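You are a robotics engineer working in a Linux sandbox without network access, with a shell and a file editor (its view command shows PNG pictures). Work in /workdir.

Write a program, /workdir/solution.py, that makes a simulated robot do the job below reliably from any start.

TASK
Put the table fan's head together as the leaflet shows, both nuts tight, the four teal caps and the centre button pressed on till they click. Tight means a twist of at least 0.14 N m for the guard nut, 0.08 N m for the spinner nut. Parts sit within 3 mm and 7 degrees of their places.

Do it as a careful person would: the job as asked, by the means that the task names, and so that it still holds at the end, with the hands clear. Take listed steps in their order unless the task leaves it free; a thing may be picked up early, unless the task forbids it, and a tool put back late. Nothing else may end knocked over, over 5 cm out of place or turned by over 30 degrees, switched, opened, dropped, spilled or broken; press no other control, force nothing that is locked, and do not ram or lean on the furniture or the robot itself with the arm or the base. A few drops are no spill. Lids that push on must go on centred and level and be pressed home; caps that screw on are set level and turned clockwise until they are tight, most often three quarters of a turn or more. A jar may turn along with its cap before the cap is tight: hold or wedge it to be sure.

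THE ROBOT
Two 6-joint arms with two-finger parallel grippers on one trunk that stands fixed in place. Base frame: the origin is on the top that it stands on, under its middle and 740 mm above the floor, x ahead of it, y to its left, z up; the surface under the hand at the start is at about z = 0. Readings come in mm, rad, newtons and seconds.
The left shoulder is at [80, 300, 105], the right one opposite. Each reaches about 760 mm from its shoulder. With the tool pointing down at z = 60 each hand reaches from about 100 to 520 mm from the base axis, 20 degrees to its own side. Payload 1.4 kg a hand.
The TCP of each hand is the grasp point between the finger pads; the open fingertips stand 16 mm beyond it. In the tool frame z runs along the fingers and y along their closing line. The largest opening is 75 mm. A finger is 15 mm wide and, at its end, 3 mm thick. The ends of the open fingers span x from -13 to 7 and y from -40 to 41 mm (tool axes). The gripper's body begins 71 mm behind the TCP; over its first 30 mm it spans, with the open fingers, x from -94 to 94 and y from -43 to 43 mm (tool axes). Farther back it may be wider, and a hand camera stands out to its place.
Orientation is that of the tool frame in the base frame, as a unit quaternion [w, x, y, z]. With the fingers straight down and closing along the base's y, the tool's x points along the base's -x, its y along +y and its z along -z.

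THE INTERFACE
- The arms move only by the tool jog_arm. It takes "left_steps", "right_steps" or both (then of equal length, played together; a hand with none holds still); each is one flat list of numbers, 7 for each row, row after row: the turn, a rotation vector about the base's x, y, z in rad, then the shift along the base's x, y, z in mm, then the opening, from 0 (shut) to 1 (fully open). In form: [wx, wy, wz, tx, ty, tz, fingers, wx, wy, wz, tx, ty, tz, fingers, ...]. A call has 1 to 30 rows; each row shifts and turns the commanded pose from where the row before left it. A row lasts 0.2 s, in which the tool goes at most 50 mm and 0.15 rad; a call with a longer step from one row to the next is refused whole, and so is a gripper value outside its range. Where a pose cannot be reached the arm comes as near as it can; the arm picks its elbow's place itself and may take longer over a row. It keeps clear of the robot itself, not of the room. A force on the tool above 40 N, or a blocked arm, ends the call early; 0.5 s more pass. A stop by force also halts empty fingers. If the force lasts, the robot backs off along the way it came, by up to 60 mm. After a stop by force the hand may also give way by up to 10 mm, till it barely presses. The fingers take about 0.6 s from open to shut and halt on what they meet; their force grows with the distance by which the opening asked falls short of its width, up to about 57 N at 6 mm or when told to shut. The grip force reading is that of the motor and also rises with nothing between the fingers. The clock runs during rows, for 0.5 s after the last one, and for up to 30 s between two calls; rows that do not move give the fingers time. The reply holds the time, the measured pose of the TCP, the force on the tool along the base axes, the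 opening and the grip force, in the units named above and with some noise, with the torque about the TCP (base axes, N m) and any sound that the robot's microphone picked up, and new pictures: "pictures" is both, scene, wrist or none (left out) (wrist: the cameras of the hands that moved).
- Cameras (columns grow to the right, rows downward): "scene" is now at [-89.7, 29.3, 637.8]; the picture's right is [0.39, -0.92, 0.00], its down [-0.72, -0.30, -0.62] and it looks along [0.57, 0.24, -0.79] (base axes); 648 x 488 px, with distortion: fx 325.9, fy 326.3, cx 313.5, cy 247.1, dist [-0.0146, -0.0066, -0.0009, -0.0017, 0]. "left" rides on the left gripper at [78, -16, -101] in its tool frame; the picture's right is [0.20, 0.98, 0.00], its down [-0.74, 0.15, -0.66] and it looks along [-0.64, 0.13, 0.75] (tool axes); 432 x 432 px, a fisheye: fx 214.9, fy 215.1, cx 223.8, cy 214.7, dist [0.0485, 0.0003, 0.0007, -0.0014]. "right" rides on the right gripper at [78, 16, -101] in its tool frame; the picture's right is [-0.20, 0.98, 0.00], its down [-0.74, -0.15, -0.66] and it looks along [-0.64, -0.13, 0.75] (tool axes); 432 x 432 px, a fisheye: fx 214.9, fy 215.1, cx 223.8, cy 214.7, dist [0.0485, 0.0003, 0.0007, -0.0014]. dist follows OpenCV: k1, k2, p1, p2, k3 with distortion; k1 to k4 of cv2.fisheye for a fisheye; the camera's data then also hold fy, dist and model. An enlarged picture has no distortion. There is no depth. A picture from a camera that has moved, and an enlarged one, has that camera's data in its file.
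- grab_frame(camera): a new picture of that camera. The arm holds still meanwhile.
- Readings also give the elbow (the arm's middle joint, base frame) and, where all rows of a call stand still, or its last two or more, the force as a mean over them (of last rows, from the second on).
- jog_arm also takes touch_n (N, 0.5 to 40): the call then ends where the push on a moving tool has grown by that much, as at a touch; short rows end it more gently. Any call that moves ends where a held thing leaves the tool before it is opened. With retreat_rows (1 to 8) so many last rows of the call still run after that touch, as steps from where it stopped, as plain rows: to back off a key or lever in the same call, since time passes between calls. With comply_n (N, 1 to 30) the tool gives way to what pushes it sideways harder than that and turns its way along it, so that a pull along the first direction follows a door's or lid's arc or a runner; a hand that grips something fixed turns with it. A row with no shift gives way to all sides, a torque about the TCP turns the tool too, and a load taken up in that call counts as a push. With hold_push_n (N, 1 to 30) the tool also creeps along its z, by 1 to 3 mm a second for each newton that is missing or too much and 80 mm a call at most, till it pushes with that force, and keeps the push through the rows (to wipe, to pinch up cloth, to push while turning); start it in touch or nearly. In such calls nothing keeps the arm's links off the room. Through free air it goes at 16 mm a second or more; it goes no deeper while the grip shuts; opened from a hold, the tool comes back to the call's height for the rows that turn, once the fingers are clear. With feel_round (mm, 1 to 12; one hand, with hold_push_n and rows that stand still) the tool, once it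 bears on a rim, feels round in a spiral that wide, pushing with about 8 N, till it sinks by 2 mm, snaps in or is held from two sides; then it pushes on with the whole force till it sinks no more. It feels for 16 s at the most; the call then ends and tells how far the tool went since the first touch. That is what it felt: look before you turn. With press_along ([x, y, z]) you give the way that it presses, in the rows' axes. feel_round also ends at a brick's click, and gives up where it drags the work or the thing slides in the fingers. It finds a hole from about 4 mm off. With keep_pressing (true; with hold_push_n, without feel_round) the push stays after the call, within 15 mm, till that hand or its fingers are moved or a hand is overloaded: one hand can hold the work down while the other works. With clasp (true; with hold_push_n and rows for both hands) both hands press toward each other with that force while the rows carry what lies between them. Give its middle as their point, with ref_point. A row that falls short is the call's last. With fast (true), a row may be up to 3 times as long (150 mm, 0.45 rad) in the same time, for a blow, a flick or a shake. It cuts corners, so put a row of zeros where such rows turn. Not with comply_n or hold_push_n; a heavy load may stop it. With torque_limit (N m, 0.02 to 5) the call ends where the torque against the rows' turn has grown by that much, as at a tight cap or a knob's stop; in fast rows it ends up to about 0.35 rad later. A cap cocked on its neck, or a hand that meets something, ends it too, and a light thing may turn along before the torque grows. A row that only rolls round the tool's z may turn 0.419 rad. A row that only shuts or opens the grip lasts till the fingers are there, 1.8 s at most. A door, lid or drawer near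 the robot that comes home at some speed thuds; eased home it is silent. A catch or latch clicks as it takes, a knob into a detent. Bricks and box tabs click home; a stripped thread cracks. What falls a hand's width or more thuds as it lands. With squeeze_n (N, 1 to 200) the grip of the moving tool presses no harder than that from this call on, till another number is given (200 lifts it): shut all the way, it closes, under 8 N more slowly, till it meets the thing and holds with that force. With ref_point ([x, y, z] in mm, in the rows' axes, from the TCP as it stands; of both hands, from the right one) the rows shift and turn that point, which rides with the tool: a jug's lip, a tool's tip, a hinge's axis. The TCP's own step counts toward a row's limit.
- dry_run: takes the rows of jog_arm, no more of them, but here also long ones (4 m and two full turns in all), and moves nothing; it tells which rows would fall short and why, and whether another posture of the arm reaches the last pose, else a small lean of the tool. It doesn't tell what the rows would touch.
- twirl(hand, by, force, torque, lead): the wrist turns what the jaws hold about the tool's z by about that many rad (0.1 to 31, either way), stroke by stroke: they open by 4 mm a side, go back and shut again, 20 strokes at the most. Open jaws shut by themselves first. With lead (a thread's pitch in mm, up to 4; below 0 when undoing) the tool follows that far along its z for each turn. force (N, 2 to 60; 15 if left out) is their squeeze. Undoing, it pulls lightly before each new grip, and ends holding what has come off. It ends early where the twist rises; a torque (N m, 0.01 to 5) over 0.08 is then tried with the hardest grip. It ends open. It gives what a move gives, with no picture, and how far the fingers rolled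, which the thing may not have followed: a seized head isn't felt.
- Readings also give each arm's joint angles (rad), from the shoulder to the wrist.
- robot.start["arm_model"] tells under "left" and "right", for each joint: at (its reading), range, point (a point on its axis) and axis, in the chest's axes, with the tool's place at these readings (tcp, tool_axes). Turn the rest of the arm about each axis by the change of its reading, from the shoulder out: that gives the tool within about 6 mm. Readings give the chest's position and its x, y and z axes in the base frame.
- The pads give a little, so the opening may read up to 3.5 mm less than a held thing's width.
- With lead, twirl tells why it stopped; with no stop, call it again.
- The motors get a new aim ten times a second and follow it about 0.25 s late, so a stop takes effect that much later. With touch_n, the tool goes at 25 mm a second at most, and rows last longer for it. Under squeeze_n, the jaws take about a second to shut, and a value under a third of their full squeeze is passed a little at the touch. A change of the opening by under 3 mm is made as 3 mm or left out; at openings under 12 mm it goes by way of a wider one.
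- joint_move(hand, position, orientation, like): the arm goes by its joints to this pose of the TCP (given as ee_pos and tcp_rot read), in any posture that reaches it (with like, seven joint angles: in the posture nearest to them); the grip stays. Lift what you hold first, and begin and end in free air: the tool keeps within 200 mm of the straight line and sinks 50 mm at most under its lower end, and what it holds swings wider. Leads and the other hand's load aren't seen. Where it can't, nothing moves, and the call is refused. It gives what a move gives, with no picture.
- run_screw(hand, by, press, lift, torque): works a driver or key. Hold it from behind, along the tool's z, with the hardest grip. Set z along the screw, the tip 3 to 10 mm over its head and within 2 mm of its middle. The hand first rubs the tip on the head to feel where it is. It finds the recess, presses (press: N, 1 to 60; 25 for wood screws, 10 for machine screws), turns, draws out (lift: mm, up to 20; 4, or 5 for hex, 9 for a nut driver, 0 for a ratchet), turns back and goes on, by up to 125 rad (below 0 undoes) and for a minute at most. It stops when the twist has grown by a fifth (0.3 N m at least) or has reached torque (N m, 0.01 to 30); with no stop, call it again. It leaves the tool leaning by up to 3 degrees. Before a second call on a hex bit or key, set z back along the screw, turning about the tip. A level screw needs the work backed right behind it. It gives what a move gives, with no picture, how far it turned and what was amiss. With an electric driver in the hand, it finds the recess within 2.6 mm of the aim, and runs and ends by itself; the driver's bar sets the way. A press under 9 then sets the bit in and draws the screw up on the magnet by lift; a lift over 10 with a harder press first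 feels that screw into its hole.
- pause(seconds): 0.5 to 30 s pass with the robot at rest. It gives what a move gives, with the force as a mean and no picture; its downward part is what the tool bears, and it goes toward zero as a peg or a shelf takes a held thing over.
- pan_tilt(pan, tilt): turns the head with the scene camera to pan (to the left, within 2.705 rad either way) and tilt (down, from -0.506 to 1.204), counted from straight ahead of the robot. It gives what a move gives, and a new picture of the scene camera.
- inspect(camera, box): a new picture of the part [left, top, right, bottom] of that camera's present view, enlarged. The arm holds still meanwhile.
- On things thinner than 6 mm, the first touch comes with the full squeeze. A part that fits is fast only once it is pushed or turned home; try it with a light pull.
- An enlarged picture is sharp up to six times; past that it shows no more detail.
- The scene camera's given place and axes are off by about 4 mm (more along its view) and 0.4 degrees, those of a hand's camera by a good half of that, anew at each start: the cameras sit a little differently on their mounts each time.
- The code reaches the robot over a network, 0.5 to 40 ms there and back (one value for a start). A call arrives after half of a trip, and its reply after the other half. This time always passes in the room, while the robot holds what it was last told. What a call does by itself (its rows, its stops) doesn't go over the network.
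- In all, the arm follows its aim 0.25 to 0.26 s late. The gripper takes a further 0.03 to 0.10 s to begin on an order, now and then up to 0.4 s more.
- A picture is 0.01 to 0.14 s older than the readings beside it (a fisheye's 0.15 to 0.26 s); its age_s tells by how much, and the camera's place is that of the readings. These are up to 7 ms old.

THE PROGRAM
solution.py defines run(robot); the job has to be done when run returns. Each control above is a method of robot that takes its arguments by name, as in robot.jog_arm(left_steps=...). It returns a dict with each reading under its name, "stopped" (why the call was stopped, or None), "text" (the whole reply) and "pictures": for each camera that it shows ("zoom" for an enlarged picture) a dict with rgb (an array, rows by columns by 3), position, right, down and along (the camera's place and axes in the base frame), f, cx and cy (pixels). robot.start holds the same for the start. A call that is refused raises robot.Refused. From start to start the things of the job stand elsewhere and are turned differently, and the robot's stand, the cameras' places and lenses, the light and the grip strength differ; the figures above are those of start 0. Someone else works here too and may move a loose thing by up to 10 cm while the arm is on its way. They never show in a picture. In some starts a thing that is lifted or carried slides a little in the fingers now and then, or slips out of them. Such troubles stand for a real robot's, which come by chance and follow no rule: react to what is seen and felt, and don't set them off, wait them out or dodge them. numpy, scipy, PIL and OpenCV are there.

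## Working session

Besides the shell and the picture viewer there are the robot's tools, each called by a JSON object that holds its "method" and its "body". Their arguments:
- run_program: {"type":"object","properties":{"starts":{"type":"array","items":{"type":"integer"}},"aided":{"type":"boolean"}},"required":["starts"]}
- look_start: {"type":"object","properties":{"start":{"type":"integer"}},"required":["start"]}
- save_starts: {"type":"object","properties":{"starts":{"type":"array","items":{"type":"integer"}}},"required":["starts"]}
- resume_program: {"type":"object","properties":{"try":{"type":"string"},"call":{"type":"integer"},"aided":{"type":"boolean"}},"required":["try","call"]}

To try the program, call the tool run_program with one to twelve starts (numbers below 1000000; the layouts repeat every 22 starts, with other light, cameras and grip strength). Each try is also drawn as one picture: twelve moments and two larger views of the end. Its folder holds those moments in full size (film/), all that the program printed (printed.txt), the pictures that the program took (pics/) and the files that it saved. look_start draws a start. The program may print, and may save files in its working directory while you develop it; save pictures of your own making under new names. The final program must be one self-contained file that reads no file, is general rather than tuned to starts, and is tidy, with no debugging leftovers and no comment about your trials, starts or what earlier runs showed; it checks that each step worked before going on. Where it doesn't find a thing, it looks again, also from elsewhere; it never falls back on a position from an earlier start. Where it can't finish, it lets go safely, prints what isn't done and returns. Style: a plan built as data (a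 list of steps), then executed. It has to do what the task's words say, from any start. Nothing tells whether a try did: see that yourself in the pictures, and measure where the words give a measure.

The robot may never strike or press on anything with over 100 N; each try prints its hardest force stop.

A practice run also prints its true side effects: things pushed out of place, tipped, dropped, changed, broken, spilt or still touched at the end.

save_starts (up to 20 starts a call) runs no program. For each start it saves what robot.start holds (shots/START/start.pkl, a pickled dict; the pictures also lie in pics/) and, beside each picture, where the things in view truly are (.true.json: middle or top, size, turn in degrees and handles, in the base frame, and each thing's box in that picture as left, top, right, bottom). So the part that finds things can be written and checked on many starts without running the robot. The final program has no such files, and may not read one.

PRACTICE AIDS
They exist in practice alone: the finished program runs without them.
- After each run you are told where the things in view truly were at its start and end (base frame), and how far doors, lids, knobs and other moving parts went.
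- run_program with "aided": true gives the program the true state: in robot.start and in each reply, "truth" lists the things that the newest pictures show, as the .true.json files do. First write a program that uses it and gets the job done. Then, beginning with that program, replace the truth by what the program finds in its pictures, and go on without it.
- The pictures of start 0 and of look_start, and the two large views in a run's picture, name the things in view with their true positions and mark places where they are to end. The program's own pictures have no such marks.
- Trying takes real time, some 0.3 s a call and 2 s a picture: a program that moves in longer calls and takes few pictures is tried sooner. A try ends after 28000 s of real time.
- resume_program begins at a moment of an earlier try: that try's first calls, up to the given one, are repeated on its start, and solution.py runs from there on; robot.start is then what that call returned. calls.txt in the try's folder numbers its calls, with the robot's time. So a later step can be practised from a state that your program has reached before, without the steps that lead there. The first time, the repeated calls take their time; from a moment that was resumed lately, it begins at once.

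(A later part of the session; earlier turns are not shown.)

```bash
cd /workdir; cat dev/i_grip.py; cat dev/f_hand.py
```

```text
# ---------------------------------------------------------------- taking parts and putting them down

HELD = (1.5, 1.5, 1.5, 0.04, 0.04, 0.04)
SLID = (5, 5, 5, 0.2, 0.2, 0.2)
LEANS = np.array([0, 8, 16, 22, 26, 30, 33, 37, 41, 45, 47, 49, 52, 55, 56.3, 57.5, 59, 61]) * DEG
ALL_LEANS = np.r_[-34 * DEG, -22 * DEG, LEANS]
OVERTURNED, TUMBLE_LEANS = 55 * DEG, np.array([-34, -22, 0, 22, 37, 48]) * DEG
NOSE, DRAW, GUARD_PULL = np.array([1.5, 0.0, 16.0]), 60.0, 155.0


class Grip:
    """Where the fingertips take a part (one of the points, in its frame), how wide it is there, and the best and the
    greatest lean at which it can be fitted.

    The fingers open by so much beyond that width to take the part, and to let go of it.
    """

    def __init__(self, points, width, lean, squeeze, spare=(14.0, 14.0), most=90):
        self.points, self.width, self.squeeze = np.array(points, float), width, squeeze
        self.lean, self.most = lean * DEG, most * DEG
        self.opening, self.parting = width + np.array(spare)


GRIPS = {
    REAR_GUARD: Grip([at + 36.7 * UP for at in PIN_PLACES], 6, 41, 200, (22, 22)),
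    COVERED_GUARD: Grip([PIN_PLACES[0] * 0.95 + 39 * UP], 6, 41, 200, (18, 22)),
    GUARD_NUT: Grip([(0, 0, 3.5)], 39, 30, 30),
    SPACER: Grip([(0, 0, 3)], 15, 30, 25),
    PROPELLER: Grip([(0, 0, 13), (0, 0, 15), (0, 0, 17)], 30, 33, 40),
    SPINNER_NUT: Grip([(0, 0, 3)], 25, 37, 30),
    FRONT_GUARD: Grip([(0, 0, 37.5)], 44, 33, 40),
    CAP: Grip([(0, 0, 9.4)], 15, 33, 25, (11, 6), 49),
    BUTTON: Grip([(0, 0, 9)], 34, 33, 35),
}


class Seat:
    """Where a part belongs on its host.

    On its way down the part passes gates (height over the seat, how closely it must be lined up there) with the push (N);
    it lies by itself at the height rest. turns are the angles at which it fits, if not at all; swing is how the hand
    had best be turned there.
    """

    def __init__(self, host, place, gates, rest=0.0, push=2.0, turns=(), swing=0.0):
        self.host, self.local, self.gates, self.rest, self.push = host, pose(place), gates, rest, push
        self.turns, self.swing, self.rise = np.array(turns) * DEG, swing * DEG, gates[0][0] + 8
        self.keyed, self.part, self.failures = bool(turns), None, 0

    @property
    def at(self):
        return self.host.at @ self.local

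    def fitting(self, angle):
        """The angle nearest to this one at which the part fits."""
        return angle - self.keyed * wrap(angle, 90 * DEG)

    def receive(self, part, height=0.0, angle=0.0):
        """From now on the part counts as sitting here, that high and turned by about the angle."""
        part.host, part.local = self.host, self.local @ upright(height * UP, self.fitting(angle))


def spot_seat(at, turns=()):
    """A seat on the bare board."""
    return Seat(Part(None, at), (0, 0, 0), [(6, 2.0)], turns=turns)


def awkwardness(at):
    """How far a part that is let go of in this pose is from standing upright; on its side it is half way there."""
    return np.interp(tilt_of(at) / DEG, (0, 30, 55, 90, 135, 180), (0, 20, 150, 80, 250, 170))


class Handler(Finder):
    """Takes parts and carries them."""

    def merit(self, tool, rise, points, rings, least=3.0, best_swing=0.0, margin=0.03):
        """How well the tool can stand here and rise; None if it cannot."""
        merit = 0.0
        for height in (rise, 0):
            joints = self.arm.solve(shifted(tool, height * UP), self.arm.home, margin)
            if joints is None or self.forearm_room(joints, rings) < FREE:
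                return None
            merit += np.interp(self.arm.room(joints), (-0.25, 0.03, 0.25), (-12, 0, 3))
        there, rings = carry(tool, points), rings[rings[:, 5] > carry(tool, TIP)[2] - 1]
        low = there[np.linalg.norm(there - carry(tool, TIP), axis=1) > 60, 2].min() - BOARD
        room = min(low, *(clearance(there + height * UP, rings, 12) for height in (0, 15, 30, 50, 75)))
        swing = wrap(stance_of(tool)[0] - self.arm.bearing(tool[:3, 3]))
        merit += 0.7 * (clearance(there, SHOULDER, 30) - 30)
        return merit + room - (4.5 if best_swing else 1.5) * abs(swing - best_swing) if room > least else None

    def set_ways(self, part, in_hand, seat):
        """The tool's poses that put a part on its seat, the best first, each with its merit.

        A part that is in the hand already needs less room to spare.
        """
        turns, ease = seat.turns, float(self.held is part)
        if not seat.keyed:
            straight = self.arm.bearing(seat.at[:3, 3]) - stance_of(seat.at @ inverse(in_hand))[0]
            turns = straight + np.arange(-75, 76, 7.5) * DEG
        rings = rings_of(self.others(part))
        points, rings = self.bulk.points(GRIPS[part.kind].parting), rings[rings[:, 5] > seat.at[2, 3] + 2]
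        ways = []
        for tool in (seat.at @ upright((0, 0, 0), angle) @ inverse(in_hand) for angle in turns):
            merit = self.merit(shifted(tool, seat.rest * UP), seat.rise - seat.rest, points, rings,
                               least=-1.8 - 2 * ease, best_swing=seat.swing, margin=-0.1 - 0.1 * ease)
            view = clearance(np.linspace(carry(tool, TIP), (tool @ self.hand.mount)[:3, 3], 30)[4:], rings, 4.0)
            if merit is not None and view > -4.5 - 3 * ease:
                ways.append((merit + 1.5 * (view - 4), tool))
        return best_first(ways)

    def grips(self, part, rings, leans=ALL_LEANS):
        """The tool's poses that take a part, the best first, each with its merit."""
        grip, ways = GRIPS[part.kind], []
        points = self.bulk.points(grip.opening)
        for point, higher in zip(carry(part.at, grip.points), grip.points[:, 2] - grip.points[0, 2]):
            if part.tipped:
                azimuths = math.atan2(part.at[1, 2], part.at[0, 2]) + np.array([0, math.pi])
            else:
                azimuths = self.arm.bearing(point) + np.arange(-75, 76, 15) * DEG
            for azimuth, lean in itertools.product(azimuths, leans):
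                tool = gripping(point, azimuth, lean, TIP if lean >= 0 else HEEL)
                merit = self.merit(tool, 8, points, rings, margin=-0.17)
                if merit is not None:
                    lean = stance_of(inverse(part.at) @ tool)[1]
                    cost = (0.3 * abs(lean - grip.lean) + 3 * max(0, lean - grip.most)) / DEG + 1.5 * higher
                    ways.append((merit - cost, tool))
        return best_first(ways)

    def ways_to_take(self, part, seat):
        """The tool's poses that take the part so that it can be put on the seat, the best first, each with its merit."""
        ways, onward = [], {}
        for merit, tool in self.grips(part, rings_of(self.others(part)), LEANS if seat.host.kind else ALL_LEANS):
            in_part = inverse(part.at) @ tool
            key = len(onward) if seat.keyed else (round(stance_of(in_part)[1] / DEG), round(carry(in_part, TIP)[2]))
            if key not in onward:
                onward[key] = self.set_ways(part, inverse(in_part), seat)
            ways += [(merit + further, tool) for further, _ in onward[key][:1]]
        return best_first(ways)

    def first_allowed(self, ways):
        """The best of the ways to take a part that the robot agrees to, or None."""
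        for _, tool in ways[:30]:
            low = self.arm.nearest(tool, self.arm.home)[0]
            high = self.raised(tool, low, 100)
            if high is not None and self.allowed([self.hand.here(), high, low]):
                say('way', f'merit {_:.1f}', np.array(stance_of(tool)) / DEG, f'elbow {low[2]:.2f}', carry(tool, TIP))
                return tool
        return None

    def reach_for(self, part, tool):
        """Lowers the open fingers round the part by sight; tells whether it was where the tool's pose takes it."""
        hand, planned, tip = self.hand, part.at, carry(tool, TIP)
        point = min(GRIPS[part.kind].points, key=lambda point: np.linalg.norm(carry(planned, point) - tip))
        above = self.raised(tool, self.arm.nearest(tool, self.arm.home)[0], tip[2] + 32)
        if above is None:
            raise Trouble(f"no way to come down on the {part.kind.name}")
        hand.opening = GRIPS[part.kind].opening
        self.travel(self.arm.true_pose(above))
        for reach, rise in ((12, 15), (4, 0)):
            if not self.sight_lying(part, reach):
                self.rise(20)
                self.search(part)
                return False
            move = carry(part.at, point) - carry(planned, point)
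            goal = shifted(tool, move + rise * UP)
            elsewhere = np.linalg.norm(move) > 8 or tilt_of(inverse(planned) @ part.at) > 15 * DEG
            if elsewhere or self.arm.nearest(goal, hand.joints)[1] > 0.1 + rise / 5:
                return False
            hand.settle(goal, *((2.0, 3.0) if rise else (0.7, 1.0)))
        return True

    def close_on(self, part, tool):
        """Grips the part with the tool in that pose; tells whether it did."""
        hand, grip = self.hand, GRIPS[part.kind]
        if not self.reach_for(part, tool):
            return False
        state(self, ' down')
        hand.set_fingers(0, squeeze_n=grip.squeeze)
        state(self, ' shut')
        if abs(hand.width - grip.width + 1) > 3:
            hand.set_fingers(grip.opening)
            self.rise(22)
            return False
        if part.kind is SPACER and not part.fallen and part.place[2] > BOARD + PEG_SHOULDER / 2 and not self.all_of(PEG):
            self.parts.append(Part(PEG, pose(np.r_[part.place[:2], BOARD])))
        self.held, self.in_hand, self.came_from, part.fallen = part, inverse(hand.at) @ part.at, part.at, False
        self.check_grip()
        return True

    def pick_up(self, part, tool):
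        """Grips the part with the tool in that pose and lifts it; tells whether it did."""
        if not self.close_on(part, tool):
            return False
        self.hand.glide(shifted(self.hand.at, 15 * UP), 6.0)
        self.check_hold()
        return True

    def take(self, part, seat):
        """Takes the part and lifts it; where no grip suits the seat, the part is first put in a handier place or pose."""
        for _ in range(8):
            if tilt_of(part.at) > OVERTURNED:
                self.tumble(part)
            elif (tool := self.first_allowed(self.ways_to_take(part, seat))) is not None:
                if self.pick_up(part, tool):
                    return
            elif seat.host.kind is not None and self.grips(part, rings_of(self.others(part))):
                self.move_aside(part, seat)
            else:
                self.draw_out(part)
        raise Trouble(f"no way to take the {part.kind.name}")

    def has_hold(self):
        return self.held is not None and self.hand.width > 0.55 * GRIPS[self.held.kind].width - 1.5

    def check_grip(self):
        if not self.has_hold():
            raise Trouble(f"the {self.held.kind.name} is not between the fingers")

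    def check_hold(self):
        """Finds how the held part sits in the fingers; gives the picture in which that showed."""
        part, hand = self.held, self.hand
        self.check_grip()
        part.at = hand.at @ self.in_hand
        fit, view = self.sight(part, 3, HELD)
        if fit.quality < LOOKS[part.kind].trusted:
            guesses = [hand.at @ pose(TIP, turn([0, angle * DEG, 0])) @ pose(-TIP) @ self.in_hand
                       for angle in (0, -7, 7, -15, 15, -25, 25)]
            fit, view = max((fit, view), self.sight(part, 10, SLID, guesses), key=lambda found: found[0].quality)
        say(' held', f'{fit.quality:.2f}', gap(fit.at, part.at) * K6, hand.width)
        if fit.quality > 0.3:
            part.at, self.in_hand = fit.at, inverse(hand.at) @ fit.at
        return view

    def bring(self, seat):
        """Carries the held part to above its seat; gives the angle at which it is to go on."""
        for _, tool in self.set_ways(self.held, self.in_hand, seat)[:5]:
            above = shifted(tool, seat.rise * UP)
            if self.allowed([self.hand.here(), *(self.arm.nearest(goal, self.arm.home)[0] for goal in (above, tool))]):
                say('bring', np.array(stance_of(tool)) / DEG, self.arm.nearest(tool, self.arm.home)[0])
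                self.travel(above)
                return yaw_of(inverse(seat.at) @ tool @ self.in_hand)
        raise Trouble(f"no way to set the {self.held.kind.name}")

    def release(self):
        """Opens the fingers and lifts them off."""
        part, hand = self.held, self.hand
        part.at, self.held = hand.at @ self.in_hand, None
        hand.set_fingers(GRIPS[part.kind].parting)
        state(self, ' open')
        self.rise(22)

    def is_handy(self, part, others):
        """Whether the part can be taken well from where it lies, even with the guards on."""
        cage = Part(CAGE, pose(REAR_GUARD_FOOT * UP), self.housing)
        if np.linalg.norm((part.place - cage.place)[:2]) < CAGE.radius + part.kind.radius + 3:
            return False
        ways = self.grips(part, rings_of(others + [cage]), LEANS[4:10])
        return bool(ways) and ways[0][0] > 7

    def suits(self, part, spot, seat):
        """Whether the part can be put on the spot, and taken from there well, also for the seat if one is given."""
        if not (self.set_ways(part, self.in_hand, spot) if self.held is part else self.ways_to_take(part, spot)):
            return False
        if part.kind.radius > 60:
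            return True
        before, part.at = part.at, spot.at
        handy = self.is_handy(part, self.others(part)) and (seat is None or self.ways_to_take(part, seat))
        part.at = before
        return bool(handy)

    def bare_places(self, part):
        """Places on the bare board with room for the part, the nearest and the roomiest first."""
        radius = part.kind.radius
        bare = band_mean(self.bare.astype(np.float32), 0, min(radius, 40) + 12) > 0.97
        distance = np.linalg.norm(GRID - self.arm.pivots[0, :2], axis=-1)
        places = GRID[bare & (distance > 270) & (distance < 600)][::7]
        taken = [(other.place[:2], 115 if other is self.housing else other.kind.radius) for other in self.others(part)]
        room = np.min([np.linalg.norm(places - middle, axis=1) - radius - size for middle, size in taken], 0)
        origin = self.came_from if self.held is part else part.at
        cost = np.linalg.norm(places - origin[:2, 3], axis=1) - 6 * np.minimum(room, 32)
        tried = []
        for place in places[room > 12][np.argsort(cost[room > 12])]:
            if len(tried) < 25 and all(np.linalg.norm(place - before) > 25 + 2 * len(tried) for before in tried):
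                tried.append(place)
                yield np.r_[place, BOARD]

    def free_spot(self, part, seat):
        """A seat on the bare board that suits the part: for a big one, the place that it came from."""
        if part.kind.radius > 60 and self.held is part:
            return spot_seat(upright(np.r_[self.came_from[:2, 3], BOARD], yaw_of(self.came_from)), (0,))
< truncated lines 293-325 >
...rings):
        """A bare place for the part, and an azimuth at which the hand can lean far both ways there."""
        places = (*self.bare_places(part), np.r_[part.ball[0][:2], BOARD])
        for most, place in itertools.product(TUMBLE_LEANS[:-3:-1], places):
            ways = []
            for azimuth in self.arm.bearing(place) + np.arange(-90, 91, 15) * DEG:
                tools = [gripping(place + 7 * UP, azimuth, lean, PAD) for lean in (TUMBLE_LEANS[0], most)]
                merits = [self.merit(tool, 35, points, rings) for tool in tools]
                ways.append((None if None in merits else sum(merits), azimuth))
            if best_first(ways) and self.is_handy(Part(part.kind, pose(place)), self.others(part)):
                return place, best_first(ways)[0][1]
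        raise Trouble(f"no room on the board to turn the {part.kind.name} over")

    def tumble(self, part):
        """Takes a part that has fallen over and lays it down again, turned toward upright by up to a quarter turn."""
        points, rings = self.bulk.points(GRIPS[part.kind].opening), rings_of(self.others(part))
        place, facing = self.turning_place(part, points, rings)
        on_end = abs(part.at[2, 2]) > 0.985
        azimuths = math.atan2(part.at[1, 2], part.at[0, 2]) + np.arange(0, 360, 15 if on_end else 180) * DEG
        ways = []
        for tool in (gripping(part.ball[0], azimuth, lean, PAD) for azimuth in azimuths for lean in TUMBLE_LEANS):
            if (merit := self.merit(tool, 8, points, rings, margin=-0.17)) is not None:
                ends = [pose(rot=leaning(0, lean)) @ inverse(tool) @ part.at for lean in TUMBLE_LEANS]
                ways.append((merit - min(map(awkwardness, ends)), tool))
        tool = self.first_allowed(best_first(ways))
        if tool is None:
            self.draw_out(part)
        elif self.pick_up(part, tool):
            leans = np.arange(-34, 58, 2) * DEG
            ends = [lying(part.kind, place, leaning(facing, lean) @ self.in_hand[:3, :3]) for lean in leans]
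            for tool in (at @ inverse(self.in_hand) for at in sorted(ends, key=awkwardness)):
                if self.merit(tool, 14, points, rings) is not None:
                    say('tumble', place, np.array(stance_of(tool)) / DEG, tilt_of(tool @ self.in_hand) / DEG)
                    return self.lay_down_fallen(tool)
            raise Trouble(f"no way to lay the {part.kind.name} down")

    def ways_to_draw(self, part):
        """Poses in which the shut hand, on its side, hooks behind the part or bears on it: the best first, with pulls."""
        points, rings, ways = self.bulk.points(0.0), rings_of(self.others(part)), []
        top = np.r_[part.ball[0][:2], part.rings()[:, 5].max()]
        azimuths, hook = self.arm.bearing(top) + np.arange(-90, 91, 15) * DEG, min(part.kind.radius, 17) + 4
        for azimuth, lean, roll, behind in itertools.product(azimuths, (45, 55), (-90, -60, 60, 90), (hook, 0)):
            out = -heading(azimuth)
            tool = pose(top - behind * out, leaning(azimuth, lean * DEG) @ turn([0, 0, roll * DEG])) @ pose(-NOSE)
            path = [self.arm.solve(shifted(tool, back * out + up * UP), self.arm.home, -0.1)
                    for back, up in ((DRAW, 10), (0, 8), (0, 0), (DRAW, 0))]
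            if all(joints is not None for joints in path) and (room := self.room_along(path, points, rings)) > 2:
                track = np.r_[top[:2], BOARD + 5] + np.linspace(15, 55, 5)[:, None] * out
                end = track[-1, :2]
                gain = min(math.dist(end, self.housing.place[:2]), 140) - max(math.dist(end, self.arm.pivots[0, :2]), 600)
                bare = self.bare[np.linalg.norm(GRID - end, axis=-1) < 30].mean()
                room += min(clearance(track, rings, 90) - part.kind.radius, 5)
                ways.append((room + 0.3 * gain + 40 * bare + 15 * (behind > 0), (tool, DRAW * out, path)))
        return ((tool, pull) for _, (tool, pull, path) in best_first(ways)[:6] if self.allowed([self.hand.here(), *path]))

    def draw_out(self, part):
        """Draws a part that no grip reaches over the board, out from under the guard or nearer to the arm."""
        hand, planned = self.hand, part.ball[0]
        tool, pull = next(self.ways_to_draw(part), (None, None))
        if tool is None or planned[2] > BOARD + 30:
            self.search(part)
            raise Trouble(f"no way to get at the {part.kind.name}")
        say('draw', part.kind.name, part.place, pull, carry(tool, NOSE), tool[:3, :3].ravel())
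        hand.opening = 0.0
        self.travel(away := shifted(tool, pull + 10 * UP))
        hand.settle(shifted(tool, pull / 2 + 10 * UP), 2.0, 2.0)
        if self.sight_lying(part, 12) and np.linalg.norm(part.ball[0] - planned) < 15:
            tool = shifted(tool, part.ball[0] - planned)
            hand.settle(shifted(tool, 7 * UP), 1.5, 1.5)
            state(self, ' over')
            hand.sink(shifted(tool, -4 * UP), 1.0)
            state(self, ' on')
            hand.follow([shifted(hand.at, share * pull) for share in (0.25, 0.5, 0.75, 1.0)], 3.0, [0.7] * 4)
            state(self, ' drawn')
            part.at = shifted(part.at, 0.6 * pull)
            hand.ease()
            hand.glide(shifted(hand.at, 14 * UP), 4.0)
        hand.glide(away, 6.0)
        part.fallen = True
        self.search(part)

    def clear_the_way(self):
        """Moves those parts aside that the guards would put out of reach."""
        for part in list(self.parts):
            near = np.linalg.norm((part.place - self.housing.place)[:2]) < 160
            small = part.kind in (GUARD_NUT, SPINNER_NUT, SPACER, CAP, BUTTON)
            if near and small and not self.is_handy(part, [self.housing]):
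                self.move_aside(part)

    def uncover(self):
        """Where something lies on the rear guard, draws that out from under it by a pin and keeps it in the fingers."""
        hand = self.hand
        for guard in self.all_of(COVERED_GUARD):
            if self.held is not guard:
                tool = self.first_allowed(self.grips(guard, rings_of(self.others(guard)), LEANS))
                if tool is None or not self.close_on(guard, tool):
                    raise Trouble("no hold on the covered guard")
            start, middle = self.came_from @ inverse(self.in_hand), carry(self.came_from, UP * guard.kind.height / 2)
            pulls = [-GUARD_PULL * heading(self.arm.bearing(middle) + swing * DEG) for swing in range(-30, 31, 2)]
            pull = max(pulls, key=lambda by: min(math.dist((middle + by)[:2], other.place[:2]) - other.kind.radius
                                                 for other in self.others()))
            say('pull', pull)
            hand.glide(shifted(start, pull), 5.0)
            self.check_hold()
            self.came_from = guard.at
            hand.glide(shifted(hand.at, 15 * UP), 3.0)
            self.check_hold()
            guard.kind = REAR_GUARD


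# ---------------------------------------------------------------- the hand and its camera

FULL_OPENING, ROW_TURN = 75.0, 0.145
STILL = np.zeros(6)


class Trouble(Exception):
    """A move or a step has not gone as it should."""


def camera_of(picture):
    return pose(picture["position"], rotation_of([picture["right"], picture["down"], picture["along"]]))


class Hand:
    """The left hand, moved and seen in true coordinates.

    aim holds the joint angles at which the last command is expected to leave the arm; moves are steps from there.
    """

    def __init__(self, robot):
        self.robot, self.arm, self.opening = robot, Arm(robot.start), FULL_OPENING
        self.sounds = []
        self.note(robot.pause(seconds=0.5))
        self.aim = self.here()
        self.lens = robot.grab_frame(camera="left")["pictures"]["left"]
        self.mount = inverse(self.read) @ camera_of(self.lens)

    def note(self, reply):
        w, x, y, z = reply["left_tcp_rot"]
        self.read = pose(reply["left_ee_pos"], Rotation.from_quat([x, y, z, w]).as_matrix())
        self.joints = np.array(reply["left_joint angles"])[self.arm.moving]
        self.force, self.moment = np.array(reply.get("left_mean force", reply["left_force"])), np.array(reply["left_moment"])
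        self.width, self.stopped, self.leans = reply["left_gripper_width"], reply["stopped"], "leant on" in reply["text"]
        self.sounds += [line for line in reply["text"].splitlines() if line.startswith("heard")]

    def rest(self):
        """Waits till the arm stands still."""
        stopped = self.stopped
        for _ in range(5):
            before = self.read
            self.note(self.robot.pause(seconds=0.5))
            if np.linalg.norm(gap(self.read, before)[:3]) < 0.8:
                break
        self.stopped = stopped

    @property
    def at(self):
        return self.arm.true_pose(self.joints, self.read)

    @property
    def tip(self):
        return carry(self.at, TIP)

    def here(self):
        """The joint readings, refined by the pose reading."""
        joints = self.arm.solve(self.at, self.joints, -1.0)
        return self.joints if joints is None else joints

    def trim(self, share=1.0):
        """Corrects the aim by where the arm has come to rest in free air."""
        self.aim = self.aim + share * (self.here() - self.aim)

    def rows(self, path, pace):
        """Rows for jog_arm, of at most pace mm each, along a path of joint angles; and the angles after each row."""
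        rows, stops = [], []
        for start, end in zip(path, path[1:]):
            count = 1
            while np.abs(end - start).max() > 1e-6:
                joints = [start + (end - start) * k / count for k in range(count + 1)]
                poses = [self.arm.read_pose(angles) for angles in joints]
                steps = np.array([gap(b, a) for a, b in zip(poses, poses[1:])])
                excess = (np.linalg.norm(steps.reshape(-1, 2, 3), axis=2) / [pace, ROW_TURN]).max()
                if excess <= 1:
                    rows, stops = rows + list(steps), stops + joints[1:]
                    break
                count = max(count + 1, int(count * excess))
        return rows, stops

    def flat(self, rows):
        return [float(value) for row in rows for value in (*row[3:], *row[:3], self.opening / FULL_OPENING)]

    def drive(self, path, pace=20.0, before=0, after=1, **options):
        """Commands a path of joint angles, with so many still rows before and after it."""
        low, high = self.arm.limits.T
        rows, stops = self.rows([self.aim, *(np.clip(joints, low + 0.01, high - 0.01) for joints in path)], pace)
        stops = [self.aim] * before + stops + [stops[-1] if stops else self.aim] * after
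        rows = [STILL] * before + rows + [STILL] * after
        for first in range(0, len(rows), 30):
            self.note(self.robot.jog_arm(left_steps=self.flat(rows[first:first + 30]), **options))
            self.aim = self.here() if self.stopped else stops[:first + 30][-1]
            if self.stopped and "torque" in self.stopped:
                break
            if self.stopped:
                raise Trouble(f"the arm was stopped: {self.stopped.split(';')[0]}")

    def chain(self, poses):
        """The joint angles that lead from here through the poses, as nearly as the arm gets to them."""
        path = [self.joints]
        for goal in poses:
            joints, off = self.arm.nearest(goal, path[-1])
            if off > 8:
                raise Trouble("a pose is out of reach")
            path.append(joints)
        return path[1:]

    def follow(self, poses, pace=20.0, pushes=None, **options):
        """Goes through the poses; at each it pushes down with its one of the pushes (N)."""
        path = self.chain(poses)
        if pushes is not None:
            path = [joints + self.arm.strain(joints, TIP, -push * UP) for joints, push in zip(path, pushes)]
        self.drive(path, pace, **options)

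    def glide(self, goal, pace=20.0, **options):
        """Moves along a straight line."""
        self.follow(between(self.at, goal), pace, **options)

    def settle(self, goal, across=0.6, upright=1.2, tries=7):
        """Creeps to the goal, in free air, till the readings are that near to it."""
        for _ in range(tries):
            miss = gap(goal, self.at)
            if math.hypot(*miss[:2]) < across and abs(miss[2]) < upright and np.linalg.norm(miss[3:]) < DEG:
                break
            if self.leans:
                raise Trouble("the arm leans on something")
            self.trim(0.9)
            self.glide(goal, np.clip(np.linalg.norm(miss[:3]) / 6, 0.5, 6.0))

    def sink(self, goal, push):
        """Creeps straight down till the tool is at the goal; where it bears on something before that, it pushes down (N)."""
        self.trim()
        height = self.at[2, 3] - goal[2, 3]
        for left in np.arange(height - 2.5, -6.0, -2.5):
            self.follow([shifted(goal, left * UP)], 0.7)
            if self.at[2, 3] < goal[2, 3] + 0.3:
                return
            if self.force[2] > 2.0:
                break
        self.follow([shifted(goal, (self.at[2, 3] - goal[2, 3] - 0.5) * UP)], 2.0, [push], after=2)

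    def ease(self):
        """Takes any push off."""
        self.drive([self.here()], 10.0)

    def set_fingers(self, opening, **options):
        self.opening = min(opening, FULL_OPENING)
        self.drive([], **options)

    def has_clicked(self):
        return any("snap" in sound or "click" in sound for sound in self.sounds)

    def view_of(self, picture):
        view = View(picture, self.at @ self.mount)
        view.joints, view.read = self.joints, self.read
        return view

    def frame(self):
        return self.view_of(self.robot.grab_frame(camera="left")["pictures"]["left"])

    def zoom(self, points, border=4.0):
        """An enlarged view of the points and a border (mm) around them, or None if they are out of sight."""
        wide = View(self.lens, self.at @ self.mount)
        pixels = wide.pixels(points)
        pixels = pixels[wide.shows(pixels)]
        if len(pixels) < 0.3 * len(points):
            return None
        middle = (pixels.min(0) + pixels.max(0)) / 2
        half = max(np.ptp(pixels, axis=0).max() / 2 + border * wide.scale(np.mean(points, 0)), 30)
        box = np.clip(np.r_[middle - half, middle + half], 0, np.tile(wide.size - 1, 2))
        return self.view_of(self.robot.inspect(camera="left", box=[float(edge) for edge in box])["pictures"]["zoom"])

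    def fingers(self):
        return finger_mesh(self.width), self.at


def between(start, goal, length=12.0, angle=0.1):
    """Poses along the straight line from start (left out) to goal."""
    step = gap(goal, start)
    count = math.ceil(max(np.linalg.norm(step[:3]) / length, np.linalg.norm(step[3:]) / angle, 1e-6))
    return [nudged(start, step * k / count) for k in range(1, count + 1)]
```

```bash
cd /workdir; for s in 226 232 235 240 248; do echo "=== $s"; awk '/== press cap 1/,/== press cap 2/' runs/072_start$s/log.txt | awk '/ bring /,0' | grep -E "bring|over|push|anew|>>|open|loose|!!" | cut -c1-190 | head -48; done
```

```text
=== 226
[190] bring [3.41 49.25] [0.58 0.79 0.86 0.81 2.10 0.58]
[202]  over [0.24 0.41 5.38] yaw 30.3 t985 tip [590.79 35.90 124.73] az3.6 lean49.5 w13.9 g23.0 F [0.30 0.80 -0.10] M [0.01 0.00 -0.01]
[202]  push 7.0 t994 tip [590.09 35.88 118.83] az3.3 lean49.2 w13.6 g22.3 F [0.50 -0.14 6.55] M [0.13 0.00 0.01]
[202]  push 9.0 t996 tip [589.66 35.48 117.80] az3.1 lean49.1 w13.6 g22.3 F [0.80 -0.79 9.62] M [0.15 0.00 0.01]
[202]  push 11.0 t998 tip [589.11 36.13 116.61] az2.8 lean49.1 w13.6 g22.3 F [0.21 -0.31 11.60] M [0.25 -0.05 0.07]
[202]  push 13.0 t999 tip [589.46 36.77 115.62] az2.8 lean49.1 w13.6 g22.7 F [0.45 -0.62 14.14] M [0.28 0.03 0.08]
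[202]    >> ['stops so far: 1', 'stopped in row 6 (left hand): the arm was blocked (hand on something outside); the commanded pose is now the m']
[202]  push 15.0 t1002 tip [592.59 37.09 120.04] az3.2 lean50.3 w13.9 g22.0 F [0.41 -0.40 16.10] M [0.01 -0.06 -0.03]
[202]    >> ['stops so far: 2', 'stopped in row 28 (left hand): the arm was blocked (hand on something outside); the commanded pose is now the ']
[202]  push 17.0 t1008 tip [594.72 37.55 119.45] az3.6 lean51.0 w13.6 g22.0 F [0.45 -0.71 19.28] M [0.04 -0.03 0.05]
[202]    >> ['stops so far: 2']
[202]    >> ['stops so far: 2']
[202]    >> ['stops so far: 2']
[203]  anew 0.72 [-0.83 -2.01 10.24]
[203]    >> ['stops so far: 2']
[203]    >> ['stops so far: 2']
[204]  anew 0.54 [-0.85 -1.44 10.97]
[204]    >> ['stops so far: 2']
[204]    >> ['stops so far: 2']
[204]    >> ['stops so far: 2']
[204]  anew [-0.17 0.32 11.13] t1019 tip [592.02 37.94 121.62] az3.3 lean49.3 w13.3 g37.5 F [-0.18 0.30 0.66] M [0.00 -0.03 0.03]
[204]    >> ['stops so far: 2']
[204]  push 7.0 t1022 tip [591.28 36.82 119.13] az2.6 lean48.6 w13.3 g37.5 F [0.43 -0.60 7.99] M [-0.03 -0.11 0.00]
[204]    >> ['stops so far: 2']
[204]  push 9.0 t1024 tip [591.08 37.40 117.66] az2.6 lean49.0 w13.3 g37.3 F [-0.31 -0.14 9.86] M [0.03 -0.03 -0.01]
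[204]    >> ['stops so far: 2']
[204]  push 11.0 t1026 tip [590.70 37.51 116.59] az2.4 lean49.0 w13.3 g37.2 F [0.95 -1.14 13.13] M [0.11 0.02 0.00]
[204]    >> ['stops so far: 3', 'stopped in row 6 (left hand): the arm was blocked (hand on something outside); the commanded pose is now the m']
[204]  push 13.0 t1028 tip [594.29 37.55 121.11] az2.6 lean50.1 w13.3 g37.4 F [-0.49 -0.51 14.94] M [0.00 -0.04 -0.02]
[204]    >> ['stops so far: 4', 'stopped in row 26 (left hand): the arm was blocked (hand on something outside); the commanded pose is now the ']
[204]  push 15.0 t1034 tip [595.02 36.89 120.70] az2.5 lean50.2 w13.3 g37.9 F [-0.24 0.00 16.81] M [0.02 -0.02 0.03]
[204]    >> ['stops so far: 5', 'stopped in row 29 (left hand): the arm was blocked (hand on something outside); the commanded pose is now the ']
[204]  push 17.0 t1041 tip [595.48 36.38 119.72] az2.3 lean50.4 w13.3 g37.4 F [-0.11 -0.31 18.79] M [0.02 0.01 0.01]
[204]    >> ['stops so far: 5']
[204]    >> ['stops so far: 5']
[204]    >> ['stops so far: 5']
[205]  anew 0.51 [-1.43 -0.01 11.24]
[205]    >> ['stops so far: 5']
[205]    >> ['stops so far: 5']
[205]    >> ['stops so far: 5']
[205]    >> ['stops so far: 5']
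[205]    >> ['stops so far: 5']
[205]    >> ['stops so far: 5']
[205]    >> ['stops so far: 5']
[206]  anew 0.58 [0.18 1.71 10.27]
[206]    >> ['stops so far: 5']
[206]    >> ['stops so far: 5']
[206]    >> ['stops so far: 5']
=== 232
[186] bring [10.27 47.82] [0.60 0.74 0.92 0.78 2.09 0.59]
[196]  over [-0.90 -0.86 3.45] yaw 21.1 t1008 tip [565.82 40.12 120.03] az10.0 lean47.4 w13.9 g20.9 F [0.70 -0.37 0.21] M [0.00 -0.07 -0.02]
[196]  push 7.0 t1018 tip [565.96 40.51 114.91] az9.8 lean47.8 w13.9 g20.6 F [1.15 -1.67 8.61] M [0.06 -0.09 0.01]
[196]  push 9.0 t1020 tip [565.30 40.43 113.09] az9.7 lean47.6 w13.9 g21.0 F [0.74 -1.26 10.49] M [0.13 0.00 0.02]
[196]  push 11.0 t1022 tip [565.85 40.21 111.41] az9.7 lean47.7 w13.8 g23.7 F [0.42 -0.92 12.28] M [0.14 0.05 0.04]
[196]  push 13.0 t1024 tip [566.51 39.98 109.92] az9.7 lean47.9 w13.8 g23.3 F [0.88 -1.35 15.31] M [0.18 0.08 0.11]
[196]    >> ['stops so far: 1', 'stopped in row 6 (left hand): the arm was blocked (hand on something outside); the commanded pose is now the m']
[196]  push 15.0 t1026 tip [570.04 41.44 117.41] az10.4 lean50.0 w13.8 g23.3 F [0.54 -1.50 16.87] M [0.07 -0.01 0.04]
[196]    >> ['stops so far: 2', 'stopped in row 29 (left hand): the arm was blocked (hand on something outside); the commanded pose is now the ']
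[196]  push 17.0 t1033 tip [571.12 41.99 116.29] az10.4 lean50.1 w13.8 g23.7 F [0.22 -0.49 19.17] M [0.06 0.03 0.10]
[196]    >> ['stops so far: 2']
[196]    >> ['stops so far: 2']
[196]    >> ['stops so far: 2']
[197]  anew 0.85 [-1.26 -2.56 7.55]
[197]    >> ['stops so far: 2']
[197]    >> ['stops so far: 2']
[197]    >> ['stops so far: 2']
[197]    >> ['stops so far: 2']
[197]    >> ['stops so far: 2']
[197]    >> ['stops so far: 2']
[198]  anew 0.85 [-1.47 -1.91 8.63]
[198]    >> ['stops so far: 2']
[198]    >> ['stops so far: 2']
[198]    >> ['stops so far: 2']
[198]    >> ['stops so far: 2']
[198]    >> ['stops so far: 2']
[198]    >> ['stops so far: 2']
[198]    >> ['stops so far: 2']
[198]    >> ['stops so far: 2']
[198]  anew [1.27 -0.37 11.97] t1062 tip [569.65 42.67 124.76] az10.2 lean48.4 w13.3 g38.5 F [0.25 -0.36 0.56] M [0.00 0.02 0.00]
[198]    >> ['stops so far: 2']
[198]  push 7.0 t1065 tip [568.77 42.09 120.31] az9.9 lean48.1 w13.3 g38.2 F [-0.10 -0.30 7.42] M [-0.01 -0.04 -0.02]
[198]    >> ['stops so far: 2']
[198]  push 9.0 t1067 tip [569.84 40.80 117.76] az10.2 lean48.3 w13.3 g38.0 F [-0.09 -0.11 8.63] M [0.01 -0.07 -0.03]
[198]    >> ['stops so far: 2']
[198]  push 11.0 t1069 tip [569.87 41.35 116.17] az10.0 lean48.5 w13.3 g38.8 F [0.67 -0.65 11.92] M [0.01 -0.09 0.01]
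[198]    >> ['heard: snap', 'stops so far: 2']
[198]  push 13.0 t1070 tip [570.33 41.12 113.89] az10.1 lean48.8 w13.3 g38.7 F [0.54 -0.50 13.36] M [0.12 -0.06 -0.01]
[198]    >> ['stops so far: 2']
[198]    >> ['stops so far: 2']
[198]    >> ['stops so far: 2']
[198]  open t1076 tip [569.66 42.49 121.60] az10.6 lean48.5 w21.3 g0.0 F [0.52 -0.49 0.60] M [-0.02 0.00 -0.02]
[198]    >> ['stops so far: 2']
=== 235
[167] bring [10.24 49.13] [0.60 0.75 0.91 0.77 2.14 0.61]
[179]  over [-0.26 -0.08 2.53] yaw 19.9 t891 tip [573.84 35.90 120.72] az10.0 lean48.1 w14.1 g22.0 F [1.70 -0.83 1.83] M [0.00 0.00 0.00]
[179]  push 7.0 t898 tip [573.51 35.14 116.12] az9.7 lean48.2 w14.1 g22.3 F [-0.04 0.17 7.90] M [0.00 -0.04 0.00]
[179]  push 9.0 t900 tip [573.51 35.32 114.57] az9.5 lean48.6 w14.1 g21.8 F [0.56 -0.40 11.25] M [0.05 -0.05 0.06]
[179]  push 11.0 t901 tip [573.70 35.95 113.07] az9.4 lean48.6 w14.1 g21.7 F [0.41 -0.12 14.07] M [0.09 -0.08 0.02]
[179]  push 13.0 t903 tip [573.48 35.89 112.16] az9.4 lean48.5 w13.8 g22.0 F [0.68 -0.26 15.79] M [0.13 -0.06 0.07]
[179]    >> ['stops so far: 1', 'stopped in row 6 (left hand): the arm was blocked (hand on something outside); the commanded pose is now the m']
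[179]  push 15.0 t905 tip [578.02 37.85 118.94] az10.0 lean50.4 w14.1 g21.2 F [0.49 -0.60 17.42] M [0.00 0.01 0.00]
[179]    >> ['stops so far: 2', 'stopped in row 29 (left hand): the arm was blocked (hand on something outside); the commanded pose is now the ']
[179]  push 17.0 t912 tip [579.80 38.58 118.16] az10.0 lean50.7 w14.1 g22.1 F [0.46 -0.48 19.31] M [0.00 0.01 0.04]
[179]    >> ['stops so far: 2']
[179]    >> ['stops so far: 2']
[179]    >> ['stops so far: 2']
[180]  anew 0.88 [0.35 -2.64 8.75]
[180]    >> ['stops so far: 2']
[180]    >> ['stops so far: 2']
[180]    >> ['stops so far: 2']
[180]    >> ['stops so far: 2']
[180]    >> ['stops so far: 2']
[180]    >> ['stops so far: 2']
[180]    >> ['stops so far: 2']
[181]  anew 0.87 [-2.99 -0.83 11.87]
[181]    >> ['stops so far: 2']
[181]    >> ['stops so far: 2']
[181]    >> ['stops so far: 2']
[181]    >> ['stops so far: 2']
[181]    >> ['stops so far: 2']
[181]    >> ['stops so far: 2']
[181]    >> ['stops so far: 2']
[181]    >> ['stops so far: 2']
[181]  anew [0.58 0.73 12.49] t940 tip [574.44 38.79 123.88] az9.5 lean48.5 w13.5 g36.1 F [-0.59 -0.13 0.50] M [-0.03 0.01 0.01]
[181]    >> ['stops so far: 2']
[181]  push 7.0 t944 tip [573.54 38.73 120.35] az9.2 lean48.2 w13.5 g36.2 F [-0.30 -0.37 7.23] M [0.02 -0.01 0.01]
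[181]    >> ['stops so far: 2']
[181]  push 9.0 t946 tip [573.97 38.48 118.65] az9.2 lean48.3 w13.5 g36.5 F [0.60 -0.86 10.14] M [0.11 -0.04 0.00]
[181]    >> ['stops so far: 2']
[181]  push 11.0 t947 tip [573.99 38.88 116.96] az9.0 lean48.3 w13.5 g37.5 F [1.03 -1.36 12.64] M [0.23 0.03 0.01]
[181]    >> ['stops so far: 2']
[181]  push 13.0 t949 tip [574.12 38.69 115.96] az8.9 lean48.4 w13.5 g37.1 F [0.38 -0.71 13.90] M [0.21 -0.01 -0.03]
[181]    >> ['stops so far: 2']
[181]  push 15.0 t951 tip [573.98 38.33 114.85] az8.8 lean48.3 w13.5 g37.2 F [0.71 -0.85 16.38] M [0.21 -0.02 -0.02]
[181]    >> ['stops so far: 3', 'stopped in row 6 (left hand): the arm was blocked (hand on something outside); the commanded pose is now the m']
[181]  push 17.0 t953 tip [578.37 39.42 121.54] az9.2 lean50.4 w13.5 g37.2 F [0.66 -1.17 18.57] M [0.02 -0.03 -0.01]
[181]    >> ['stops so far: 3']
[181]    >> ['stops so far: 3']
[181]    >> ['stops so far: 3']
[182]  anew 0.79 [-0.20 -0.01 11.63]
[183]  anew 0.74 [-0.65 0.06 11.69]
=== 240
[199] bring [-21.50 33.02] [0.23 0.66 0.96 0.92 1.47 -0.13]
[207]  over [-0.29 0.24 6.37] yaw -40.1 t1022 tip [568.05 171.93 123.34] az-21.7 lean33.8 w13.9 g25.1 F [0.80 -0.50 1.10] M [0.01 0.00 -0.01]
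[207]  push 7.0 t1035 tip [567.48 172.82 115.93] az-21.9 lean32.8 w13.9 g25.5 F [0.09 -0.03 6.93] M [-0.03 -0.01 -0.01]
[207]  push 9.0 t1036 tip [567.32 173.33 114.95] az-21.9 lean32.9 w13.9 g25.2 F [0.19 0.14 9.93] M [0.00 -0.05 -0.01]
[207]  push 11.0 t1038 tip [566.83 174.29 113.66] az-22.0 lean32.7 w13.9 g25.1 F [0.08 0.32 12.22] M [-0.02 0.00 0.02]
[207]    >> ['heard: snap']
[207]  push 13.0 t1040 tip [565.87 174.82 111.38] az-21.9 lean32.4 w13.9 g25.4 F [0.58 0.55 13.13] M [-0.05 -0.03 0.01]
[207]  open t1044 tip [569.14 174.56 117.46] az-21.9 lean33.3 w20.8 g0.0 F [0.10 0.47 -0.06] M [0.02 -0.04 -0.03]
=== 248
[202] bring [3.49 48.58] [0.58 0.80 0.84 0.83 2.09 0.58]
[208]  over [-0.40 -0.98 2.73] yaw 6.1 t1001 tip [591.30 35.92 120.13] az3.3 lean47.7 w13.9 g22.9 F [1.15 -0.79 1.26] M [0.04 -0.01 -0.01]
[208]  push 7.0 t1012 tip [590.50 35.95 117.38] az2.5 lean48.0 w13.9 g22.7 F [-0.10 -0.33 9.94] M [0.13 0.09 0.00]
[208]  push 9.0 t1014 tip [590.63 36.47 116.44] az2.3 lean47.9 w13.9 g22.5 F [-0.65 -0.02 11.28] M [0.20 -0.01 0.07]
[208]  push 11.0 t1015 tip [590.15 37.08 115.56] az2.2 lean47.9 w13.9 g22.3 F [-0.80 0.09 14.02] M [0.26 0.11 0.04]
[208]    >> ['stops so far: 1', 'stopped in row 6 (left hand): the arm was blocked (hand on something outside); the commanded pose is now the m']
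[208]  push 13.0 t1018 tip [593.67 37.80 119.65] az2.6 lean49.0 w13.9 g23.0 F [-0.58 0.44 16.38] M [0.03 0.01 0.03]
[208]    >> ['stops so far: 2', 'stopped in row 25 (left hand): the arm was blocked (hand on something outside); the commanded pose is now the ']
[208]  push 15.0 t1024 tip [594.51 37.80 119.79] az2.8 lean49.8 w13.9 g23.1 F [0.05 -0.05 17.40] M [0.06 -0.01 0.00]
[208]    >> ['stops so far: 3', 'stopped in row 28 (left hand): the arm was blocked (hand on something outside); the commanded pose is now the ']
[208]  push 17.0 t1030 tip [595.29 38.24 119.14] az3.0 lean49.7 w13.9 g22.9 F [0.18 -0.26 19.18] M [0.02 0.03 0.06]
[208]    >> ['stops so far: 3']
[208]    >> ['stops so far: 3']
[208]    >> ['stops so far: 3']
[209]  anew 0.78 [1.76 -2.64 8.76]
[209]    >> ['stops so far: 3']
[209]    >> ['stops so far: 3']
[209]    >> ['stops so far: 3']
[209]    >> ['stops so far: 3']
[209]    >> ['stops so far: 3']
[209]    >> ['stops so far: 3']
[209]    >> ['stops so far: 3']
[210]  anew 0.76 [0.42 1.24 9.90]
[210]    >> ['stops so far: 3']
[210]    >> ['stops so far: 3']
[210]    >> ['stops so far: 3']
[210]    >> ['stops so far: 3']
[210]    >> ['stops so far: 3']
[210]  anew [0.18 -0.78 11.25] t1052 tip [591.87 35.38 122.11] az3.2 lean48.9 w13.6 g36.3 F [0.20 0.11 0.40] M [0.02 -0.04 0.04]
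[210]    >> ['stops so far: 3']
[210]  push 7.0 t1055 tip [591.33 35.15 119.95] az3.2 lean48.7 w13.3 g35.1 F [-0.90 1.14 6.73] M [0.00 -0.02 -0.04]
[210]    >> ['stops so far: 3']
[210]  push 9.0 t1057 tip [591.27 35.25 119.27] az3.2 lean48.9 w13.3 g35.5 F [-0.07 0.16 10.50] M [-0.03 -0.04 -0.04]
[210]    >> ['stops so far: 3']
[210]  push 11.0 t1059 tip [590.76 35.39 117.96] az3.2 lean48.8 w13.3 g36.4 F [-0.92 0.60 11.38] M [-0.02 -0.10 0.00]
[210]    >> ['heard: snap', 'stops so far: 4', 'stopped in row 6 (left hand): the arm was blocked; the commanded pose is now the measured one']
[210]  push 13.0 t1061 tip [594.29 37.10 120.44] az3.7 lean49.7 w13.3 g35.8 F [-0.89 1.02 14.06] M [-0.02 0.02 0.03]
[210]    >> ['stops so far: 4']
[210]    >> ['stops so far: 4']
[210]    >> ['stops so far: 4']
[210]  open t1064 tip [593.54 35.88 120.50] az3.4 lean49.3 w21.4 g0.1 F [1.03 -0.39 0.96] M [-0.03 -0.01 -0.03]
[210]    >> ['stops so far: 4']
```

```bash
cd /workdir; grep -c "host lost" runs/072_start*/log.txt; grep -h " host " runs/072_start*/log.txt | awk '{print $3}' | grep -v lost | sort -n | awk '{a[NR]=$1} END{print a[1],a[int(NR*0.01)],a[int(NR*0.05)],a[int(NR*0.5)],NR}'; cat runs/078_start271/printed.txt; wc -l runs/078_start271/calls.txt; ls runs/078_start271/pics | grep -v json | grep -v zoom | tr '\n' ' '; cat dev/z8.py; sed -n 285,330p dev/i_grip.py
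```

```text
runs/072_start226/log.txt:0
runs/072_start232/log.txt:0
runs/072_start233/log.txt:0
runs/072_start234/log.txt:0
runs/072_start235/log.txt:0
runs/072_start236/log.txt:0
runs/072_start237/log.txt:0
runs/072_start238/log.txt:0
runs/072_start239/log.txt:0
runs/072_start240/log.txt:0
runs/072_start241/log.txt:0
runs/072_start248/log.txt:0
0.33 0.38 0.44 0.57 846
start the spinner nut: no way to take the spinner nut
start the spinner nut: no way to take the spinner nut
The fan's head is put together.
1278 runs/078_start271/calls.txt
000_left.png 000_right.png 000_scene.png 002_left.png 006_left.png 057_left.png 067_left.png 080_left.png 088_left.png 1349_left.png 478_left.png 504_left.png 532_left.png 558_left.png 584_left.png 609_left.png 635_left.png 662_left.png 692_left.png 720_left.png 745_left.png 770_left.png 797_left.png 822_left.png 851_left.png 877_left.png 906_left.png exec(open('/workdir/dev/tools.py').read())
run=sys.argv[1]; a,b=int(sys.argv[2]),int(sys.argv[3])
num=lambda f:int(os.path.basename(f).split('_')[0])
fs=sorted(glob.glob(f'/workdir/runs/{run}/pics/*.png'),key=num)[3:]
calls=[l.split() for l in open(f'/workdir/runs/{run}/calls.txt')]
pc=[c for c in calls if c[3] in('inspect','grab_frame')]
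assert len(pc)==len(fs),(len(pc),len(fs))
sel=[(f,c) for f,c in zip(fs,pc) if a<=int(c[0])<=b]
step=int(sys.argv[4]) if len(sys.argv)>4 else 1
ims=[]
for f,c in sel[::step][:24]:
    v=load_view(f); v.name=f'call {c[0]} t{c[1]}'; ims.append(draw(v,[],260/max(v.size)))
sheet(ims,6)
print(len(sel))
            if len(tried) < 25 and all(np.linalg.norm(place - before) > 25 + 2 * len(tried) for before in tried):
                tried.append(place)
                yield np.r_[place, BOARD]

    def free_spot(self, part, seat):
        """A seat on the bare board that suits the part: for a big one, the place that it came from."""
        if part.kind.radius > 60 and self.held is part:
            return spot_seat(upright(np.r_[self.came_from[:2, 3], BOARD], yaw_of(self.came_from)), (0,))
        for place in self.bare_places(part):
            if self.suits(part, spot := spot_seat(pose(place)), seat):
                return spot
        raise Trouble(f"no room on the board for the {part.kind.name}")

    def lay_down(self, tool):
        """Lowers the held part onto the board, with the tool in that pose, and lets go of it."""
        part, hand = self.held, self.hand
        hand.settle(shifted(tool, 4 * UP), 2.0, 1.5)
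        tool[:2, 3] = hand.at[:2, 3]
        hand.follow([tool, tool], 3.0, [0, 0.7])
        state(self, ' put')
        self.release()
        if not self.sight_lying(part, 8):
            part.fallen = True
            self.search(part)

    def lay_down_fallen(self, tool):
        """Carries the held part to that pose of the tool and lays it down there, though it is not upright."""
        self.travel(shifted(tool, 14 * UP))
        self.held.fallen = True
        self.lay_down(tool)

    def move_aside(self, part, seat=None):
        spot = self.free_spot(part, seat)
        say('aside', part.kind.name, part.place, spot.at[:3, 3])
        if self.held is not part:
            self.take(part, spot)
        angle = self.bring(spot)
        self.check_hold()
        self.lay_down(spot.at @ upright((0, 0, 0), angle) @ inverse(self.in_hand))

    def turning_place(self, part, points, rings):
        """A bare place for the part, and an azimuth at which the hand can lean far both ways there."""
        places = (*self.bare_places(part), np.r_[part.ball[0][:2], BOARD])
        for most, place in itertools.product(TUMBLE_LEANS[:-3:-1], places):
            ways = []
            for azimuth in self.arm.bearing(place) + np.arange(-90, 91, 15) * DEG:
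```

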